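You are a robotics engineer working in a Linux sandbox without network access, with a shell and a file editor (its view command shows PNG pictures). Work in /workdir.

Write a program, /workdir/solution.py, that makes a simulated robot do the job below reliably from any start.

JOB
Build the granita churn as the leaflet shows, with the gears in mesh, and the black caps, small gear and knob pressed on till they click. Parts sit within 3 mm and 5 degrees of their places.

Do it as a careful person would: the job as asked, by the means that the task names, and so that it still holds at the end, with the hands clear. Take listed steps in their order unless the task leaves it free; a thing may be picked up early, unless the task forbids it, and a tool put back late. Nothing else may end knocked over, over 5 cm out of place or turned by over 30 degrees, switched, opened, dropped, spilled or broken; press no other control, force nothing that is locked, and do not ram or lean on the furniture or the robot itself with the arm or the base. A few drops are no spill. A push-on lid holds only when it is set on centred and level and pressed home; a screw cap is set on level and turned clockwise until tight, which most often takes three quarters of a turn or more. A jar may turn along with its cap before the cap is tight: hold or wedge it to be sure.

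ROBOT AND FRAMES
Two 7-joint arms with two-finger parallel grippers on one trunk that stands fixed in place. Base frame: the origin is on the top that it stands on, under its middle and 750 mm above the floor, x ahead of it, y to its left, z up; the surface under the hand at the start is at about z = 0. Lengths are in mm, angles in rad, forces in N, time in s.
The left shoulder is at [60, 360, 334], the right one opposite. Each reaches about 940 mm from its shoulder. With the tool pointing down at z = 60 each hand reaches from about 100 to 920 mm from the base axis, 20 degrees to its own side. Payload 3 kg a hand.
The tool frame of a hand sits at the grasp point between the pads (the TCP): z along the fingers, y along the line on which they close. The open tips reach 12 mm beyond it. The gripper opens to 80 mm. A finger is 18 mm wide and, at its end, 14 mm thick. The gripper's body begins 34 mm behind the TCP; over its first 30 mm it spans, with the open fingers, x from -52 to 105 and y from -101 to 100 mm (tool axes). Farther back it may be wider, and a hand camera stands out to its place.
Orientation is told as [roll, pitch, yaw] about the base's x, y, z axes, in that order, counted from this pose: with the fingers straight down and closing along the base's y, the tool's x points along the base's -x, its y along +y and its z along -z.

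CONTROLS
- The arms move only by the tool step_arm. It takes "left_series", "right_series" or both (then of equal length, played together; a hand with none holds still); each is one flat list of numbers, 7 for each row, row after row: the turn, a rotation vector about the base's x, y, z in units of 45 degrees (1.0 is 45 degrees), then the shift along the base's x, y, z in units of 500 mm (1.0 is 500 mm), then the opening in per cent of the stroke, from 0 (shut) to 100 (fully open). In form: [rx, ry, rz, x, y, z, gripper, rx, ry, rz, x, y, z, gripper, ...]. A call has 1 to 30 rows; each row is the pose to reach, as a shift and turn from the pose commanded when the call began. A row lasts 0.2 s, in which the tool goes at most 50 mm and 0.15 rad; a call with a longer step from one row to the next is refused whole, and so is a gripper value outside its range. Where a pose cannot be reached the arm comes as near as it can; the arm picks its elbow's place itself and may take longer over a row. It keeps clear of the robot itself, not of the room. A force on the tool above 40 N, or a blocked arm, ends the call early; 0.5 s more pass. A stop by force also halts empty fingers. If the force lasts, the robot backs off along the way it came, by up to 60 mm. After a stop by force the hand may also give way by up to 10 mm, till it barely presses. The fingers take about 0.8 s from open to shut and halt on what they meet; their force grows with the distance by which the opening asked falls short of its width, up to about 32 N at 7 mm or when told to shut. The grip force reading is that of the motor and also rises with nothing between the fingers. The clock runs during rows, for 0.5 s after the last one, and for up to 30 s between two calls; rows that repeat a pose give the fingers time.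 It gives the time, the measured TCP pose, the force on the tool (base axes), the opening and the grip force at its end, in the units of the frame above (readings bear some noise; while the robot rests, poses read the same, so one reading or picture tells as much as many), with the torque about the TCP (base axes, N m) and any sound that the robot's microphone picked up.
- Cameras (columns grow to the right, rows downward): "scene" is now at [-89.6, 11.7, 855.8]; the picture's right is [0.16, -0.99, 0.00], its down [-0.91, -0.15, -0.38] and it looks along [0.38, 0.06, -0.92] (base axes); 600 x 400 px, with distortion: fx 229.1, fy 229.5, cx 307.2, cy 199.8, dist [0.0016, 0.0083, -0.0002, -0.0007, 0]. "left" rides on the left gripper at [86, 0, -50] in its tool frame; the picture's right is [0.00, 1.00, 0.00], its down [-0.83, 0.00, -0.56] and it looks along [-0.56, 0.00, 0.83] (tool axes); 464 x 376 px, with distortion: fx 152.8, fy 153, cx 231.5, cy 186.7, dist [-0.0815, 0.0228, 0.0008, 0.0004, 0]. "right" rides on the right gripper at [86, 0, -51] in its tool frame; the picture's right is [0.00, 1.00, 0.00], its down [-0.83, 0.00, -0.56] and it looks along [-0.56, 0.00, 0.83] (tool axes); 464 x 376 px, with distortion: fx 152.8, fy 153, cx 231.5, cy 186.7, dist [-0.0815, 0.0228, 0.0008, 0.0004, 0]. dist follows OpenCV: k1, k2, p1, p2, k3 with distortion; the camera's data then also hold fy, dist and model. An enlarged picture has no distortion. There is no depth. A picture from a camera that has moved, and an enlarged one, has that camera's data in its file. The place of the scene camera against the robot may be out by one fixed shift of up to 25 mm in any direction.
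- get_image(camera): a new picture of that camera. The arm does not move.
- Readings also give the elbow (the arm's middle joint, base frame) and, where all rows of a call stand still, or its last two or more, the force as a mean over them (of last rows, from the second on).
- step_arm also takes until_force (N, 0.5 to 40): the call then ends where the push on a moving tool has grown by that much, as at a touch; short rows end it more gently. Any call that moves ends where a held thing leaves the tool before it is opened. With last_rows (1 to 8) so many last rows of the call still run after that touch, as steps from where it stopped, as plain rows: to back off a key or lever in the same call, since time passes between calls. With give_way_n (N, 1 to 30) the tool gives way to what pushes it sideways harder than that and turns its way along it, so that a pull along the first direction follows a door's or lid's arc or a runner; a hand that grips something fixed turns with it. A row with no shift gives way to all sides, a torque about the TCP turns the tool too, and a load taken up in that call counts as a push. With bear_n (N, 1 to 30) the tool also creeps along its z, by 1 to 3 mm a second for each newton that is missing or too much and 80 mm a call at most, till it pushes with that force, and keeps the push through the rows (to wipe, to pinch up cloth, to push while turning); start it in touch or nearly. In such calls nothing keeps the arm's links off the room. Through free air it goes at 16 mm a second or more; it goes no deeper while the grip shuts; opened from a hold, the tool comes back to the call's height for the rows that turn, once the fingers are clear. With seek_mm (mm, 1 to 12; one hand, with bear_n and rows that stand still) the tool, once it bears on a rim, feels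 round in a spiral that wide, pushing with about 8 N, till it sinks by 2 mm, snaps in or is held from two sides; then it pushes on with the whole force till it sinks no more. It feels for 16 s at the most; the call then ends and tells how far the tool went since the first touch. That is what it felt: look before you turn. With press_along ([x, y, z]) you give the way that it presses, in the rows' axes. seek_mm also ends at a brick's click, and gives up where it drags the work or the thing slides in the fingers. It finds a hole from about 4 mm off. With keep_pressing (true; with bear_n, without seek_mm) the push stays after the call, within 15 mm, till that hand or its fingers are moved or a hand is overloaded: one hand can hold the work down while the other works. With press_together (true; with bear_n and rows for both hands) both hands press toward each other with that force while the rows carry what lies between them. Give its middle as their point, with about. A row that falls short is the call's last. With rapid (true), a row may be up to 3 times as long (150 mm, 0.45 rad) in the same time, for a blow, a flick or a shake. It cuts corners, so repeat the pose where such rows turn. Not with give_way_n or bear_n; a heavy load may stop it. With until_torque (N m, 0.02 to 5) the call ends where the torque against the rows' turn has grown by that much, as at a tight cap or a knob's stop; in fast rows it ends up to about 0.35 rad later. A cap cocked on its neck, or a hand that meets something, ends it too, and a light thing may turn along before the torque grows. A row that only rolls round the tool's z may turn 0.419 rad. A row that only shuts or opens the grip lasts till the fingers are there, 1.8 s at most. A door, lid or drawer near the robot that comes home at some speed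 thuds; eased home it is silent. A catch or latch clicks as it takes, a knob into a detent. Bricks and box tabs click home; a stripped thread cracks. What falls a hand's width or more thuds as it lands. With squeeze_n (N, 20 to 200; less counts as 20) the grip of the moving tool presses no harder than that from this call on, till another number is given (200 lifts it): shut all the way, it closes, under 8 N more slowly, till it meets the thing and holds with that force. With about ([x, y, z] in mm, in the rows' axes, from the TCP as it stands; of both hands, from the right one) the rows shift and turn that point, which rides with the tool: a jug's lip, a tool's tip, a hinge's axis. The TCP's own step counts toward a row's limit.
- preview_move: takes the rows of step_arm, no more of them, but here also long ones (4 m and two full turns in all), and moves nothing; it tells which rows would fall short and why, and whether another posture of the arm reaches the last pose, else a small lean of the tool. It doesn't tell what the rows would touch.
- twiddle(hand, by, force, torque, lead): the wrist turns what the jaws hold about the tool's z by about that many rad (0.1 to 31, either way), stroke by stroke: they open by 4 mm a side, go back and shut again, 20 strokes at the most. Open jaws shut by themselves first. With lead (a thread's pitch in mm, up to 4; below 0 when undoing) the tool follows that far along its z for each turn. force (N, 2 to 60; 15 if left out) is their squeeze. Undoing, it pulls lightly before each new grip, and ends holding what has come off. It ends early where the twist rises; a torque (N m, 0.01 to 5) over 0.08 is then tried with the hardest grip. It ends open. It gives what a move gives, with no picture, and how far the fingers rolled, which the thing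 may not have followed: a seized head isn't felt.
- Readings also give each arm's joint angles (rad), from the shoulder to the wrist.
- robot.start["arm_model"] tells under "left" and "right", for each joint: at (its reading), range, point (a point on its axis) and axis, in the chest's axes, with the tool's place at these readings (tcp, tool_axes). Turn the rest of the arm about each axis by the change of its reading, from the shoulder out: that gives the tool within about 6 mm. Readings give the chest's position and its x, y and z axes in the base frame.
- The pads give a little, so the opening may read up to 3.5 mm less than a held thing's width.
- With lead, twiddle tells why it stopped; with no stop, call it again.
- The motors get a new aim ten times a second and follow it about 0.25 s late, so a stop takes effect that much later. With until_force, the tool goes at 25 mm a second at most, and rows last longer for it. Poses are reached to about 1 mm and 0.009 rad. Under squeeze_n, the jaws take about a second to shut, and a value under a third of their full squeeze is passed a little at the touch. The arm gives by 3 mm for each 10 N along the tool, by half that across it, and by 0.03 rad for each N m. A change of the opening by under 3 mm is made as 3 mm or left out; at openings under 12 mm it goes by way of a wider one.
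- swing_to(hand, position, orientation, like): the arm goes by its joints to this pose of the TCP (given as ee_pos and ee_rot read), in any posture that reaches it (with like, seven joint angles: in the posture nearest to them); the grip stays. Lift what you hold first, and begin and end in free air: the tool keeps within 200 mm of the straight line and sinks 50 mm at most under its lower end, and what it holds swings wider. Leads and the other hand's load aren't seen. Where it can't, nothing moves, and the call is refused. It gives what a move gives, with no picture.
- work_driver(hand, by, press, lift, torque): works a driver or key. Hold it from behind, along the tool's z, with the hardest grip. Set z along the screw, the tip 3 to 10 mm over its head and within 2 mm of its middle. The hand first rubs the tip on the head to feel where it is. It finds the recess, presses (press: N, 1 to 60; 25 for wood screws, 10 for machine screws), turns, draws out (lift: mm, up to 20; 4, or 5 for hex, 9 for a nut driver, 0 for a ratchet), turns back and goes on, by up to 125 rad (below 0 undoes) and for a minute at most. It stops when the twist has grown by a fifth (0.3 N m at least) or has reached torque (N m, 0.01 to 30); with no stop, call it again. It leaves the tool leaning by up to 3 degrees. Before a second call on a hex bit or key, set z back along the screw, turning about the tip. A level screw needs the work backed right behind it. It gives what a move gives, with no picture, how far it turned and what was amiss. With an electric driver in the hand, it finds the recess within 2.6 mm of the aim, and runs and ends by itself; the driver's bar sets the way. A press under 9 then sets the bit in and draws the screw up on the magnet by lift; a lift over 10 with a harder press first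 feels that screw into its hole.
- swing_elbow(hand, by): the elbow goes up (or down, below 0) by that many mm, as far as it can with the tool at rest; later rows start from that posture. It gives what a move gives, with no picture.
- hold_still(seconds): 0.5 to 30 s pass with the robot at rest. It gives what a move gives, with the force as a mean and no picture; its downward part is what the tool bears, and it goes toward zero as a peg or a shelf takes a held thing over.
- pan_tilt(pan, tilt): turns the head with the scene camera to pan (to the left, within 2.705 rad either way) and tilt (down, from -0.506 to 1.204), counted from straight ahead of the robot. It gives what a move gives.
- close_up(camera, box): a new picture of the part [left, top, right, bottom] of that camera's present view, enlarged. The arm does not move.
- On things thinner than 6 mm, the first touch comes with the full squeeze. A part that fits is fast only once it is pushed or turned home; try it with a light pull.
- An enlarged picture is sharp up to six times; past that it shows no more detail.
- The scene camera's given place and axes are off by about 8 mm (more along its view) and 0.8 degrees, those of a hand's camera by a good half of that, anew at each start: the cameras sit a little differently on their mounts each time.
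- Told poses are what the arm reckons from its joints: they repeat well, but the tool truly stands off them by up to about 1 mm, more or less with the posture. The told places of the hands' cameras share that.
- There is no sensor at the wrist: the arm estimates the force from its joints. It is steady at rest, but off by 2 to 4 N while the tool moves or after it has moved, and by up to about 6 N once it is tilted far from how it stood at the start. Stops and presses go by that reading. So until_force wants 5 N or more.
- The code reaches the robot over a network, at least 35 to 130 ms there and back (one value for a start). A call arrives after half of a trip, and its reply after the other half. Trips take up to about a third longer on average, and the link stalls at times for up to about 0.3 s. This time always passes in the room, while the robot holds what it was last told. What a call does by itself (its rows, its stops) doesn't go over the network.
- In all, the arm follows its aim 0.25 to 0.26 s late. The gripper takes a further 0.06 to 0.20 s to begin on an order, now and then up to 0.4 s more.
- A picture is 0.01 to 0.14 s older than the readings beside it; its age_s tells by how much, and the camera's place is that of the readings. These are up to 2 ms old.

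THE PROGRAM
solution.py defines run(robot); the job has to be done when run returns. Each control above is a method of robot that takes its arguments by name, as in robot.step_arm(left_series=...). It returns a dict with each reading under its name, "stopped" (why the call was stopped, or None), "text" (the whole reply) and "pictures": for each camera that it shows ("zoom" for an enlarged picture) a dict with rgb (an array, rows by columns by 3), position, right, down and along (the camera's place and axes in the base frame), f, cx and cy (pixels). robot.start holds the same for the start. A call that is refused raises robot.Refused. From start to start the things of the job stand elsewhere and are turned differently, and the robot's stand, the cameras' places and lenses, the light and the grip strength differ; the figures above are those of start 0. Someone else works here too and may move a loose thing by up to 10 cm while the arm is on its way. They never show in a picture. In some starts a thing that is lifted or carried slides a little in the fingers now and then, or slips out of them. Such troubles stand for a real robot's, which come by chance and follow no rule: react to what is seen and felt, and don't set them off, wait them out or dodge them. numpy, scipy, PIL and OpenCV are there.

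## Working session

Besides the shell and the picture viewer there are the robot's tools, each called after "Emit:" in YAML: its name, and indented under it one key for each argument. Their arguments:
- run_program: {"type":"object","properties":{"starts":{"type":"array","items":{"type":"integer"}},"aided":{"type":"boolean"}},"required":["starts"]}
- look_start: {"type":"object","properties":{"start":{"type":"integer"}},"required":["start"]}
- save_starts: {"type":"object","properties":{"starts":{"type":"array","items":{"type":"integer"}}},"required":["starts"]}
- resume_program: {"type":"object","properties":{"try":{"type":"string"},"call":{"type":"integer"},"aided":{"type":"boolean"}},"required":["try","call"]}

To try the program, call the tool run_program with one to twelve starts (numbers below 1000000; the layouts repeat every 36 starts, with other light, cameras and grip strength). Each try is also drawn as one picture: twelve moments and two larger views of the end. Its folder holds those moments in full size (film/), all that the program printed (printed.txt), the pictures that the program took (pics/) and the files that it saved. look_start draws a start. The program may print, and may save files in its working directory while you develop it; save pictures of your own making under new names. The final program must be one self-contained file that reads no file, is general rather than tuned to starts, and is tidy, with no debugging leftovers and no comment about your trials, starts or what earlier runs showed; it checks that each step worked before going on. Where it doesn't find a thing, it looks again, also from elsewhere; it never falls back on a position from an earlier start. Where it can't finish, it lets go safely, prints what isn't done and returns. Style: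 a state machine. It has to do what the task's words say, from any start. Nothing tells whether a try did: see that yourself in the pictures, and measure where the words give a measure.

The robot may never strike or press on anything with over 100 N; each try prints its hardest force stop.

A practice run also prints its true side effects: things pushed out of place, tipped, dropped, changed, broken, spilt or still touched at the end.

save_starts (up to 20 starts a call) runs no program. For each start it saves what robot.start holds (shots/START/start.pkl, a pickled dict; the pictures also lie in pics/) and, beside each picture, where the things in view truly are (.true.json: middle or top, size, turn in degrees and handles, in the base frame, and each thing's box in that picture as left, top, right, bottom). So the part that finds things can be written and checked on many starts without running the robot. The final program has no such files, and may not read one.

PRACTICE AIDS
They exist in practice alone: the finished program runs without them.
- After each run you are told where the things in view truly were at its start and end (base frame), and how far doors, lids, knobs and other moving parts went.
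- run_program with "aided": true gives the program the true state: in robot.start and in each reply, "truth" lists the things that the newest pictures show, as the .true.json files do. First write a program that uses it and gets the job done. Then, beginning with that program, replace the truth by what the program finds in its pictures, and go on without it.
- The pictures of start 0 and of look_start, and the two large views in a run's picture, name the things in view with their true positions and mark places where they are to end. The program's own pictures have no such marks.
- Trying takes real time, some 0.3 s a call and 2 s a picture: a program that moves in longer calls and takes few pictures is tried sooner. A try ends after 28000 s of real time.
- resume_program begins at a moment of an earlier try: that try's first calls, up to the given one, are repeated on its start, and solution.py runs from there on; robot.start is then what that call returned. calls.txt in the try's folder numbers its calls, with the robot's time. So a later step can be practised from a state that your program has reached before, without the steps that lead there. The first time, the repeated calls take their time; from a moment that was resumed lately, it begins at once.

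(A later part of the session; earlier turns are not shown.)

```bash
cd /workdir; wc -l src/*.py; cat src/i_churn.py
```

```text
   101 src/a_geom.py
   149 src/b_shape.py
   188 src/c_parts.py
   287 src/d_fit.py
   212 src/e_arm.py
   194 src/f_hand.py
   260 src/g_kit.py
   173 src/h_survey.py
   783 src/i_churn.py
  2347 total


# ---------------------------------------------------------------- the state machine

STATIONS = {'right': [(240, -880), (420, -770), (240, -660), (420, -550), (240, -440), (420, -330), (240, -220),
                      (420, -110), (190, -50)],
            'left': [(190, 130), (420, 110), (270, 250), (420, 330), (240, 440)]}
SURVEY_HEIGHT, BELOW_FINGERS = 400.0, (100, 0, 364, 214)
PARKED = {'right': tool_at(280, -560, 600), 'left': tool_at(260, 490, 620)}
LIKELY, FOUND = 0.28, 0.45  # merits
MOST_SETBACKS, MOST_STATES = 20, 150  # for one part
IN_HAND = (1.5, 0.5, 1.5, 0.02, 0.04, 0.01)
TOUCH = 7.0

Plan = collections.namedtuple('Plan', 'cost part hand grasp part_pose fetch bring target')


class Churn:
    """Each state is a method that does its share of the job and returns the next state."""

    def __init__(self, robot):
        self.robot = robot
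        self.hands = [Hand(robot, name) for name in ('right', 'left')]
        self.trunk = Trunk([hand.arm.shoulder for hand in self.hands])
        unexplored = BENCH[::8, ::8].reshape(-1, 2)
        self.clutter = as_balls(np.c_[unexplored, np.where(unexplored[:, 0] > 400, 250, 150)], 12.0)
        self.walls = np.array([740.0, 700.0])
        bare = Room(self.clutter, self.walls, self.trunk, MAST_BALLS)
        self.parks = {hand.name: bare.best_posture(hand.arm, [PARKED[hand.name]])[1] for hand in self.hands}
        self.close_views, self.wide_views = [], []
        self.stand, self.parts, self.built = None, [], []
        self.plan = None  # for the part that is being dealt with
        self.aim = np.eye(4)  # that part's planned turn on its seat
        self.bias, self.clarity = np.eye(4), 1.0  # how that part showed in the fingers when it was taken
        self.clicks = 0  # how many the hand had heard before that part
        self.retreat = None  # the height and the pose by which the hand gets back into free air
        self.traces, self.clues = [], []  # where a missing part was last, and those of these places not yet searched
        self.leads, self.decoys = [], []  # where something like it was seen, and where that proved to be something else
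        self.setbacks, self.barred, self.trouble, self.failed = 0, [], None, None

    def run(self):
        state, states_spent = self.rise, collections.Counter()
        while state:
            states_spent[len(self.built)] += 1
            if self.setbacks >= MOST_SETBACKS or states_spent[len(self.built)] > MOST_STATES:
                return self.give_up()
            try:
                state = state()
            except (Trouble, self.robot.Refused) as trouble:
                print(f'{state.__name__}: {trouble}')
                self.setbacks, self.trouble, self.failed = self.setbacks + 1, trouble, state
                state = self.recover

    @property
    def step(self):
        return STEPS[len(self.built)]

    @property
    def part(self):
        return self.plan.part

    @property
    def hand(self):
        return self.plan.hand

    # ------------------------------------------------------------ helpers: moving about

    def other(self, hand):
        return self.hands[hand is self.hands[0]]

    def room(self, hand, without=None, parked=True):
        """What a hand must keep clear of, with the other arm parked or where it is."""
        other = self.other(hand)
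        things = [as_balls(part.skin, 0.0) for part in self.parts if part is not without
                  and part.holder not in self.hands and not (without and part.holder is without)]
        links = np.vstack([other.arm.column,
                           other.arm.balls(self.parks[other.name] if parked else other.joints, other.load)])
        return Room(np.vstack([self.clutter] + things), self.walls, self.trunk,
                    np.vstack([MAST_BALLS, links + (0, 0, 0, 18), (*other.arm.shoulder, Trunk.SHOULDER_FENCE)]))

    def park(self, hand):
        if norm(origin(hand.pose) - origin(PARKED[hand.name])) > 20:
            hand.travel(self.parks[hand.name], self.room(hand, parked=False))

    def go(self, hand, posture):
        """Takes a hand to a posture, once the other arm is out of the way."""
        self.park(self.other(hand))
        hand.travel(posture, self.room(hand))

    def go_to(self, way):
        """Takes the hand to the top of a way, and asks the robot whether it would follow it down."""
        try:
            self.go(self.hand, way.posture)
            if not self.hand.can_follow(way.poses[1:]):
                raise NoWay(f'the {self.hand.name} arm cannot reach down as planned')
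        except NoWay:
            self.barred.append((self.hand.name, way.poses[-1]))
            raise
        self.retreat = way.poses[1][2, 3], way.poses[0]

    def back_off(self):
        """Takes the hand straight up, and from there back to where it came down from."""
        if self.retreat:
            (height, hover), hand = self.retreat, self.hand
            if hand.pose[2, 3] < height - 2:
                hand.move(raised(hand.pose, height - hand.pose[2, 3]), pace=12)
            if hand.pose[2, 3] < hover[2, 3] - 5:
                hand.move(hover, pace=25)
            self.retreat = None

    def let_go(self):
        self.hand.unload()
        self.hand.grip(self.plan.grasp.width + RELEASE)
        self.back_off()

    def visit(self, hand, poses, count):
        """Takes the hand to as many of the poses as it can reach, up to `count`; yields at each."""
        room = self.room(hand)
        for pose in poses:
            found = count and room.around_hand(pose, hand.gap) > 15 and room.best_posture(hand.arm, [pose], 3.0)
            if found and room.around_arm(hand.arm, found[1], hand.load) > 10:
                try:
                    self.go(hand, found[1])
                except NoWay:
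                    continue
                count -= 1
                yield pose

    def circle_over(self, hand, point, height, count):
        """Visits poses from which the hand's camera looks down on a point from several sides."""
        heading = yaw_of(hand.pose @ POINTING_DOWN)
        poses = [standing(*point[:2], height + back / 3, heading + turned) @ tool_at(-back, 0, 0)
                 for back in (0, 110, 220) for turned in (0, 1.2, -1.2, 2.4, -2.4)]
        return self.visit(hand, poses, count)

    def tour(self, hand, variant):
        """Visits the stations over the hand's side of the bench; each `variant` has other points of view."""
        heading, aside = 0.5 * np.sin(2.0 * variant), 50 * np.sin(1.3 * variant)
        stations = [tool_at(x, y + aside, SURVEY_HEIGHT, heading) for x, y in STATIONS[hand.name]]
        return self.visit(hand, stations, len(stations))

    # ------------------------------------------------------------ helpers: looking

    def screened(self, views, part):
        """The views, with the hand and all the other parts as what may hide `part`."""
        for view in views:
            view.blockers[1:] = [(other.shape, other.pose) for other in self.parts if other is not part
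                                 and norm(origin(other.pose) - origin(part.pose)) < 250]
        return views

    def look(self, hand, part, margin):
        return self.screened([hand.look_at(part.skin[::20], margin)], part)[0]

    def views_over(self, points, margin, height):
        """Pictures of some points from several sides, by the nearer hand if it can get there."""
        middle, hands = np.atleast_2d(points).mean(0), [hand for hand in self.hands if hand.aimed]
        busy = self.plan and self.hand
        for hand in sorted(hands, key=lambda each: norm(each.arm.shoulder - middle) - 300 * (each is busy)):
            if hand.opening < Hand.STROKE and not hand.held_gap:
                hand.grip(Hand.STROKE)
            if views := [hand.look_at(points, margin) for _ in self.circle_over(hand, middle, height, 3)]:
                return views
        return []

    def is_new(self, part):
        return not any(overlap(each, part) for each in self.parts)

    def doubt(self, find):
        """What to take off a find's merit for being far from the missing part's traces, or there from the start."""
        if not self.is_new(find):
            return 1.0
        away = min((norm(origin(find.spot) - trace) for trace in self.traces), default=100)
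        return 0.3 * settle(find.rest, find.spot, self.close_views, 3, False)[1] + away / 5000 if away > 40 else 0.0

    def sight_loose(self, span, least, turned):
        """Takes a close look at the part on the bench and updates its pose; its merit must be above `least`."""
        part = self.part
        spot, mark = settle(part.rest, part.spot, [self.look(self.hand, part, span + 6)], span, turned)
        if mark < least:
            raise Lost(f'the {part.kind.name} is not where it was')
        part.lay(part.rest, spot)

    def sight_stand(self, views):
        """Updates the stand's pose, and so those of the parts in it; tells whether the views show enough for that."""
        stand, views = self.stand, self.screened(views, self.stand)
        if edge_count(stand.shape, stand.pose, views) < 70:
            return False
        for span in (3, 10, 30):
            pose = stand.pose if span == 3 else search(stand.shape, stand.pose, views, (span, span, 0, 0, 0, span / 120))
            pose, support = fit(stand.shape, pose, views, (span, span, 0.3, 0, 0, span / 120))
            if support > 0.62:
                stand.local = pose
                return True
        raise StandMoved('the stand is not where it was')

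    def sight_seat(self):
        """Updates the seat's pose by the stand or, where the hand hides that, by the part that bears the seat."""
        base = self.base()
        if not self.sight_stand([self.look(self.hand, self.stand, 10)]) and base is not self.stand:
            views = [self.look(self.hand, base, 8)]
            if edge_count(base.shape, base.pose, views) > 70:
                starts = base.pose, search(base.shape, base.pose, views, (2.5, 2.5, 2, 0, 0, 0))
                pose, support = best_fit(base.shape, starts, views, (1.5, 1.5, 1.5, 0, 0, 0.04))
                if support < 0.35:
                    raise StandMoved(f'the {base.kind.name} is not where it was')
                base.attach(self.stand, pose)

    def fit_load(self, view, local):
        """The pose of the held part in the tool's frame, as the view shows it near `local`, and its support."""
        tool, support = fit(self.part.shape.moved(local), view.tool, [view], IN_HAND, (8, 5, 3, 2, 2))
        return inverse(view.tool) @ tool @ local, support

    def sight_load(self):
        """Follows the held part, which may have slid or swung in the fingers."""
        view, last = self.look(self.hand, self.part, 14), self.part.local @ inverse(self.bias)
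        seen, support = self.fit_load(view, last)
        if support < self.clarity - 0.04:
            found = search(self.part.shape.moved(last), view.tool, [view], (8, 0, 10, 0, 0.25, 0))
            starts = [inverse(view.tool) @ found] + [shift(*-view.tool[2, :3] * slide) for slide in (3, 6, 9, 12)]
            other = max((self.fit_load(view, start @ last) for start in starts), key=lambda each: each[1])
            if other[1] > support + 0.06:
                seen, support = other
        if support > 0.4 * self.clarity:
            self.part.local = seen @ self.bias

    def sight_built(self):
        """Looks at the part on its seat from two sides and updates its pose; tells whether it is there."""
        part, hand, views, closer = self.part, self.hand, [], []
        for _ in self.circle_over(hand, origin(part.pose), 260, 2):
            views.append(self.look(hand, self.stand, 10))
            closer.append(self.look(hand, part, 14))
        self.sight_stand(views)
        closer, twist = self.screened(closer, part), 0.05 * bool(part.kind.period)
        starts = [part.pose, search(part.shape, part.pose, closer, (3, 3, 3, 0, 0, twist))]
        pose, support = best_fit(part.shape, starts, closer, (2, 2, 3, 0, 0, twist))
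        if support < 0.55:
            higher = search(part.shape, raised(part.pose, 8), closer, (4, 4, 8, 0, 0, 2 * twist))
            pose, support = best_fit(part.shape, (pose, higher), closer, (2, 2, 3, 0.05, 0.05, twist))
        part.attach(self.stand, pose)
        return support > 0.75 or merit(part.shape, pose, closer) > 0.2

    # ------------------------------------------------------------ helpers: planning

    def base(self):
        return next((part for part in self.built if part.kind is self.step.base), self.stand)

    def seat(self):
        """The pose that the present step's part is to have."""
        step, stand = self.step, self.stand.pose
        x, y, _ = carry(inverse(stand) @ self.base().pose, (*step.at, 0))
        return stand @ standing(x, y, step.z, step.yaw)

    def height(self):
        """How far the part is above its seat."""
        return self.part.pose[2, 3] - self.seat()[2, 3]

    def seats(self, part):
        """The (cost, pose) pairs in which a part may sit on its seat."""
        seat = self.seat()
        if part.kind is not LARGE_GEAR:
            return [(0.0, seat @ turn(Z * yaw)) for yaw in spins(part.kind.period)]
        small = self.built[-1].pose
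        across = np.arctan2(*(origin(seat) - origin(small))[1::-1])
        meshing = across - CRANK_TO_TOOTH - (yaw_of(small) + PI / 12 - across) / 2
        first = wrap(meshing - yaw_of(seat), PI / 12)
        return [(EASY if yaw else 0.0, seat @ turn(Z * (first + yaw))) for yaw in spins(PI / 12)]

    def free_spots(self, part, rest):
        """Yields spots on the bench, with much room around them, on which a part may be put down in a rest."""
        room = self.room(self.hands[0], without=part)
        grid = np.array([(x, y, 20) for x in range(240, 520, 20) for y in range(-440, 320, 20)], float)
        yaws = np.arange(0, rest.period - 0.01, PI / 6) if rest.alike > 1 else [0.0]
        footprint = thinned(rest.shape.skin * (1, 1, 0), 25)
        space = np.array([room.around_points(grid[:, None] + carry(turn(Z * yaw), footprint)).min(1) for yaw in yaws])
        worth = np.minimum(space, 90) - norm(grid[:, :2] - (330, origin(self.stand.pose)[1])) / 15
        worth[:, norm(grid[:, :2] - origin(part.pose)[:2]) < 30] -= 50
        worth[space < 20] = -np.inf
        while np.isfinite(worth.max()):
            row, cell = np.unravel_index(worth.argmax(), worth.shape)
            yield standing(*grid[cell, :2], 0, yaws[row])
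            worth[row, norm(grid - grid[cell]) < 70] = -np.inf

    def stopovers(self, part, bound=EASY - 0.5, rest=None):
        """The (cost, pose) pairs in which a part may be put down so that it can then be built in within `bound`.
< truncated lines 296-481 >
... (42, 75, 110) if plans else ():
                tugs = [tug for way in length * circle(12) if (tug := self.best_tug(thing, plans, way))]
                if tugs:
                    self.plan = min(tugs, key=lambda tug: tug.cost)
                    return self.tug
        return self.trim_margins

    def trim_margins(self):
        """Gives up some of the safety margin over the clutter near the next part; the hand will feel its way there."""
        for part in self.loose():
            self.clutter[norm(self.clutter[:, :2] - origin(part.pose)[:2]) < 150, 2] -= 12
        self.setbacks += 4
        raise Trouble(f'there is no clear way to take the {self.step.kind.name}')

    def tug(self):
        """Slides a part over the bench, or the stand by a pack that sits in it."""
        hand, part, plan = self.hand, self.part, self.plan
        thing, way = part.holder or part, origin(plan.bring.poses[2]) - origin(plan.fetch.poses[2])
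        self.setbacks += 2
        self.go_to(plan.fetch)
        hand.grip(opening_for(plan.grasp))
        if thing is part:
            part.local = plan.part_pose
            self.sight_loose(8, 0.35, False)
        pose = part.spot @ plan.grasp.pose if thing is part else plan.fetch.poses[2]
        hand.move(raised(pose, plan.fetch.lift))
        self.close_fingers(pose)
        hand.slide(way + Z, pace=3, until_force=34)
        moved = shift(*(origin(hand.pose) - origin(pose))[:2])
        thing.local = moved @ thing.spot @ turn(Z * plan.grasp.skew) @ thing.rest.pose if thing is part else moved @ thing.pose
        self.retreat = plan.bring.poses[1][2, 3], plan.bring.poses[0]
        self.let_go()
        return self.choose if thing is part else self.seek_stand

    def approach(self):
        self.go_to(self.plan.fetch)
        if self.hand.opening < Hand.STROKE:
            self.hand.grip(Hand.STROKE)
        self.sight_loose(8, 0.35, True)
        shifted = norm(self.part.skin - carry(self.plan.part_pose, self.part.shape.skin)).max()
        if shifted > 4:
            self.retreat = None
            return self.choose
        return self.grasp

    def grasp(self):
        part, hand = self.part, self.hand
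        hand.grip(opening_for(self.plan.grasp))
        hand.move(raised(part.spot @ self.plan.grasp.pose, self.plan.fetch.lift))
        self.sight_loose(2, 0.2, False)
        self.close_on(part.spot @ self.plan.grasp.pose)
        way_out = self.trunk.way_out(part.skin)
        if way_out.any():
            hand.slide(Z * 5)
            hand.slide(way_out, pace=10)
        return self.carry

    def close_fingers(self, pose):
        """Goes down around the part and grips it."""
        self.hand.move(raised(pose, 5), pace=6, until_force=TOUCH + 1)
        self.hand.move(pose, pace=3)
        self.hand.grip(0)
        if abs(self.hand.gap - self.plan.grasp.width) > 2.5:
            raise Lost(f'the fingers did not close on the {self.part.kind.name} as they should')

    def close_on(self, pose):
        """Grips the part and notes how it lies in the fingers."""
        part, hand = self.part, self.hand
        self.close_fingers(pose)
        part.local = part.local if part.holder else part.spot @ turn(Z * self.plan.grasp.skew) @ part.rest.pose
        view = self.look(hand, part, 10)
        x, _, z = carry(inverse(view.tool), origin(pose))
        nod = rotvec_between(view.tool, pose) @ pose[:3, 1]
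        part.holder, part.local = hand, shift(x, 0, z) @ turn(Y * nod) @ inverse(pose) @ part.pose
        seen, self.clarity = self.fit_load(view, part.local)
        self.bias = inverse(seen) @ part.local
        hand.take_on(carry(part.local, part.shape.skin))
        self.clicks = hand.clicks

    def carry(self):
        self.back_off()
        self.sight_load()
        self.go_to(self.plan.bring)
        return self.set_down if on_bench(self.part.kind, self.plan.target) else self.insert

    def route(self):
        """Plans anew for the part in the hand: to its seat or, after repeated trouble, to a free spot."""
        part, plan, hand = self.part, self.plan, self.hand
        room, load = self.room(hand), carry(part.local, part.shape.skin[::8])
        offers = [self.seats, self.stopovers] if self.setbacks % 3 else [self.stopovers, self.seats]
        for offer in offers + [self.turnovers, functools.partial(self.turnovers, index=2)]:
            targets = offer(part)
            places = self.allowed(hand, priced(room, targets, inverse(part.local), plan.grasp.width + RELEASE))
            bring = targets and best_way(room, hand.arm, places, hand.gap, load, HARD, *self.heights(targets))
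            if bring:
                self.adopt(plan._replace(bring=bring, target=targets[bring.end][1]))
                return self.carry
        raise Trouble(f'there is nowhere to take the {part.kind.name}')

    def set_down(self):
        part, hand = self.part, self.hand
        self.sight_load()
        pose = self.plan.target @ inverse(part.local)
        hand.move(raised(pose, NEAR))
        if hand.slide(-Z * (NEAR - 5), pace=5, until_force=TOUCH):
            hand.slide(-Z * min(7, hand.clearance - 0.6), pace=1.2, until_force=5)
        rest = min(part.kind.rests, key=lambda each: norm(each.pose[2, :3] - self.plan.target[2, :3]))
        part.lay(rest, self.plan.target @ inverse(rest.pose))
        self.let_go()
        self.setbacks += 1
        return self.choose

    # ------------------------------------------------------------ states: building it in

    def insert(self):
        """Brings the part over its seat, looking at both on the way down."""
        part, step, hand = self.part, self.step, self.hand
        for height in (step.lead + 14, step.lead + 2.5):
            self.sight_load()
            self.sight_seat()
            over = raised(self.seat() @ self.aim, height) @ inverse(part.local)
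            hand.align(over, carry(part.local, part.shape.skin[::10]))
        self.retreat = over[2, 3] + 8, self.retreat[1]
        return self.lower

    def lower(self):
        """Lowers the part till it bears, and feels for the way on wherever it catches."""
        hand, catches = self.hand, 0
        while self.height() > 4:
            before = self.height()
            way, pace = (12, 1.5) if before > self.step.lead - 4 or catches else (before - 3, 4)
            if not hand.slide(-Z * min(way, before - 2), pace=pace, until_force=TOUCH) and self.height() > before - 1:
                self.sight_load()
                if self.height() < max(4, self.step.lead - 60):
                    break
                catches += 1
                if catches > 4:
                    raise Trouble(f'the {self.part.kind.name} did not go in')
                self.work_free(catches)
        return self.press

    def work_free(self, catches):
        """Twists the large gear into mesh; feels in a spiral for any other hole."""
        hand, down = self.hand, [0, 0, -1]
        if self.part.kind is LARGE_GEAR and self.height() < GEAR_THICKNESS + 1 and catches % 2:
            twists = np.outer(np.sin(np.arange(1, 17) * PI / 8), (0, 0, 0, 0, 0, 0.12))
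            hand.rows(twists, bear_n=6, press_along=down, about=(origin(self.part.pose) - origin(hand.pose)).tolist())
        else:
            hand.rows(np.zeros((3, 6)), bear_n=12, seek_mm=3, press_along=down)

    def press(self):
        for push in (16, 23) if self.step.clicks else (10,):
            if self.hand.clicks == self.clicks:
                self.hand.slide(-Z * (max(self.height(), 0) + 3 + 0.4 * push), pace=1.2, until_force=push)
        return self.centre if self.part.kind is LID else self.release

    def centre(self):
        """Draws the can and the paddle onto the stand's axis by the lid, so that the bridge will go on."""
        off = origin(self.stand.pose) - origin(self.part.pose)
        self.hand.align(shift(*off[:2], 0.6) @ self.hand.pose, np.zeros((1, 3)))
        for part in self.built[-2:]:
            part.local = shift(*-origin(part.local)[:2]) @ part.local
        return self.release

    def release(self):
        self.part.attach(self.stand, self.seat() @ self.aim)
        self.let_go()
        return self.check

    def check(self):
        """Looks whether the part sits as it should."""
        part, hand = self.part, self.hand
        hand.grip(Hand.STROKE)
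        if not self.sight_built():
            raise Lost(f'the {part.kind.name} is not on its seat')
        if self.height() > 2.5 or self.step.clicks and hand.clicks == self.clicks:
            self.setbacks += 1
            return self.push_home if self.step.clicks and self.height() < 5 else self.retake
        self.built.append(part)
        self.setbacks, self.barred, self.traces, self.clues, self.decoys = 0, [], [], [], []
        return self.choose

    def retake(self):
        """Takes hold of a part that sits too high, to lower it again."""
        hand, pose = self.hand, self.part.spot @ turn(-Z * self.plan.grasp.skew) @ self.plan.grasp.pose
        self.go_to(self.plan.bring)
        hand.grip(opening_for(self.plan.grasp))
        hand.move(raised(pose, NEAR))
        self.retreat = pose[2, 3] + self.step.lead + 10, self.retreat[1]
        self.close_on(pose)
        return self.lower

    def push_home(self):
        """Presses on the top of a part that has not clicked, with the fingers shut."""
        part, hand = self.part, self.hand
        top = part.skin[:, 2].max()
        room, ends = self.room(hand, without=part), [tool_at(*origin(part.pose)[:2], top + 11.7, yaw) for yaw in spins(0)]
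        way = best_way(room, hand.arm, priced(room, [(0.0, end) for end in ends], np.eye(4), 0), 0, np.zeros((1, 3)),
                       HARD, rise=70)
        if not way:
            raise Trouble(f'there is no way to press on the {part.kind.name}')
        self.go_to(way)
        hand.grip(0)
        hand.move(raised(way.poses[-1], 5), pace=10)
        hand.slide(-Z * 24, pace=1.2, until_force=30)
        self.back_off()
        if hand.clicks == self.clicks and self.height() < 1.2:
            self.clicks = -1
        return self.check

    # ------------------------------------------------------------ states: trouble and the end

    def recover(self):
        """Gets the hand back into free air and decides where to take up the job again."""
        if self.wide_views or not self.stand:
            return self.survey
        if self.failed in (self.trim_margins, self.route):
            self.barred = []
        if self.failed in (self.grasp, self.tug):
            self.barred.append((self.hand.name, self.plan.fetch.poses[-1]))
        if not self.plan or self.part not in self.parts:
            return self.choose
        part, hand = self.part, self.hand
        if part in self.built:
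            if self.retreat:
                self.let_go()
            return self.seek_stand if self.failed == self.tug else self.choose
        if hand.held_gap:
            self.back_off()
            return self.seek_stand if isinstance(self.trouble, StandMoved) else self.route
        slipped, missed = part.holder is hand, isinstance(self.trouble, Lost)
        if slipped and self.failed in (self.insert, self.lower, self.press):
            return self.release
        if slipped or missed:
            self.traces = [origin(pose) * (1, 1, 0) for pose in [part.pose] + [self.plan.part_pose] * slipped]
            self.clues, self.decoys = list(self.traces), []
            self.parts.remove(part)
        self.let_go()
        return self.seek_stand if isinstance(self.trouble, StandMoved) else self.resume

    def resume(self):
        """Takes up the job again by what has become of the part."""
        if self.part not in self.parts:
            return self.seek
        if self.part.holder is self.hand:
            return self.route
        return self.choose if self.part.holder is None or self.part in self.built else self.check

    def seek(self):
        """Looks for a missing part: around where it was last seen, then all over the bench."""
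        kind = self.step.kind
        if self.clues:
            views = self.views_over(self.clues.pop(0), 170, 300)
        else:
            self.setbacks, self.decoys = self.setbacks + 3, self.decoys[-3:]
            views = [hand.look(BELOW_FINGERS) for hand in self.hands for _ in self.tour(hand, self.setbacks)]
        finds = [(mark, Part(kind, rest, spot)) for mark, rest, spot in candidates(kind.rests, views, 3) if mark > LIKELY]
        finds = sorted(((mark - self.doubt(find), find) for mark, find in finds), key=lambda each: -each[0])
        self.leads = [find for mark, find in finds if mark > LIKELY]
        return self.inspect

    def inspect(self):
        """Takes a close look at the likeliest lead, to tell whether it is the part and which way up it lies."""
        kind = self.step.kind
        leads = [lead for lead in self.leads if all(norm(origin(lead.spot) - decoy) > 20 for decoy in self.decoys)]
        if not leads:
            return self.seek
        near, skin = origin(leads[0].spot), leads[0].skin
        mark, rest, spot = identify(kind, self.views_over(skin[::10], 25, skin[:, 2].max() + 130), near)
        if mark < FOUND or mark - self.doubt(part := Part(kind, rest, spot)) < FOUND:
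            self.decoys.append(near)
            self.setbacks += 1
            return self.inspect if len(self.decoys) % 2 else self.seek
        self.parts.append(part)
        self.clutter = apart_from([part], self.clutter)
        return self.choose

    def seek_stand(self):
        """Finds the stand again after it has been moved."""
        stand = self.stand
        views = self.views_over(origin(stand.pose), 220, 380)
        found = [spot for mark, _, spot in candidates(STAND.rests, views, 0) if mark > 0.2
                 and norm(origin(spot) - origin(stand.pose)) < 160]
        if found:
            stand.local = found[0] @ turn(Z * PI * (found[0][:3, 0] @ stand.pose[:3, 0] < 0))
        self.sight_stand(views)
        return self.resume

    def give_up(self):
        """Puts down what is held, clears the hands away and tells what is left to do."""
        for last_step in (self.put_away, *(functools.partial(self.park, hand) for hand in self.hands)):
            try:
                last_step()
            except (Trouble, self.robot.Refused) as trouble:
                print(f'give_up: {trouble}')
        print('Not done:', ', '.join(step.kind.name for step in STEPS[len(self.built):]) or 'parking the hands')

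    def put_away(self):
        if self.plan and self.hand.held_gap:
            self.back_off()
            self.adopt(self.plan._replace(bring=self.plan.fetch, target=self.plan.part_pose))
            self.go_to(self.plan.bring)
            self.set_down()
        elif self.plan:
            self.let_go()

    def finish(self):
        for hand in self.hands:
            self.park(hand)
        print('The churn is built.')


def run(robot):
    Churn(robot).run()
```

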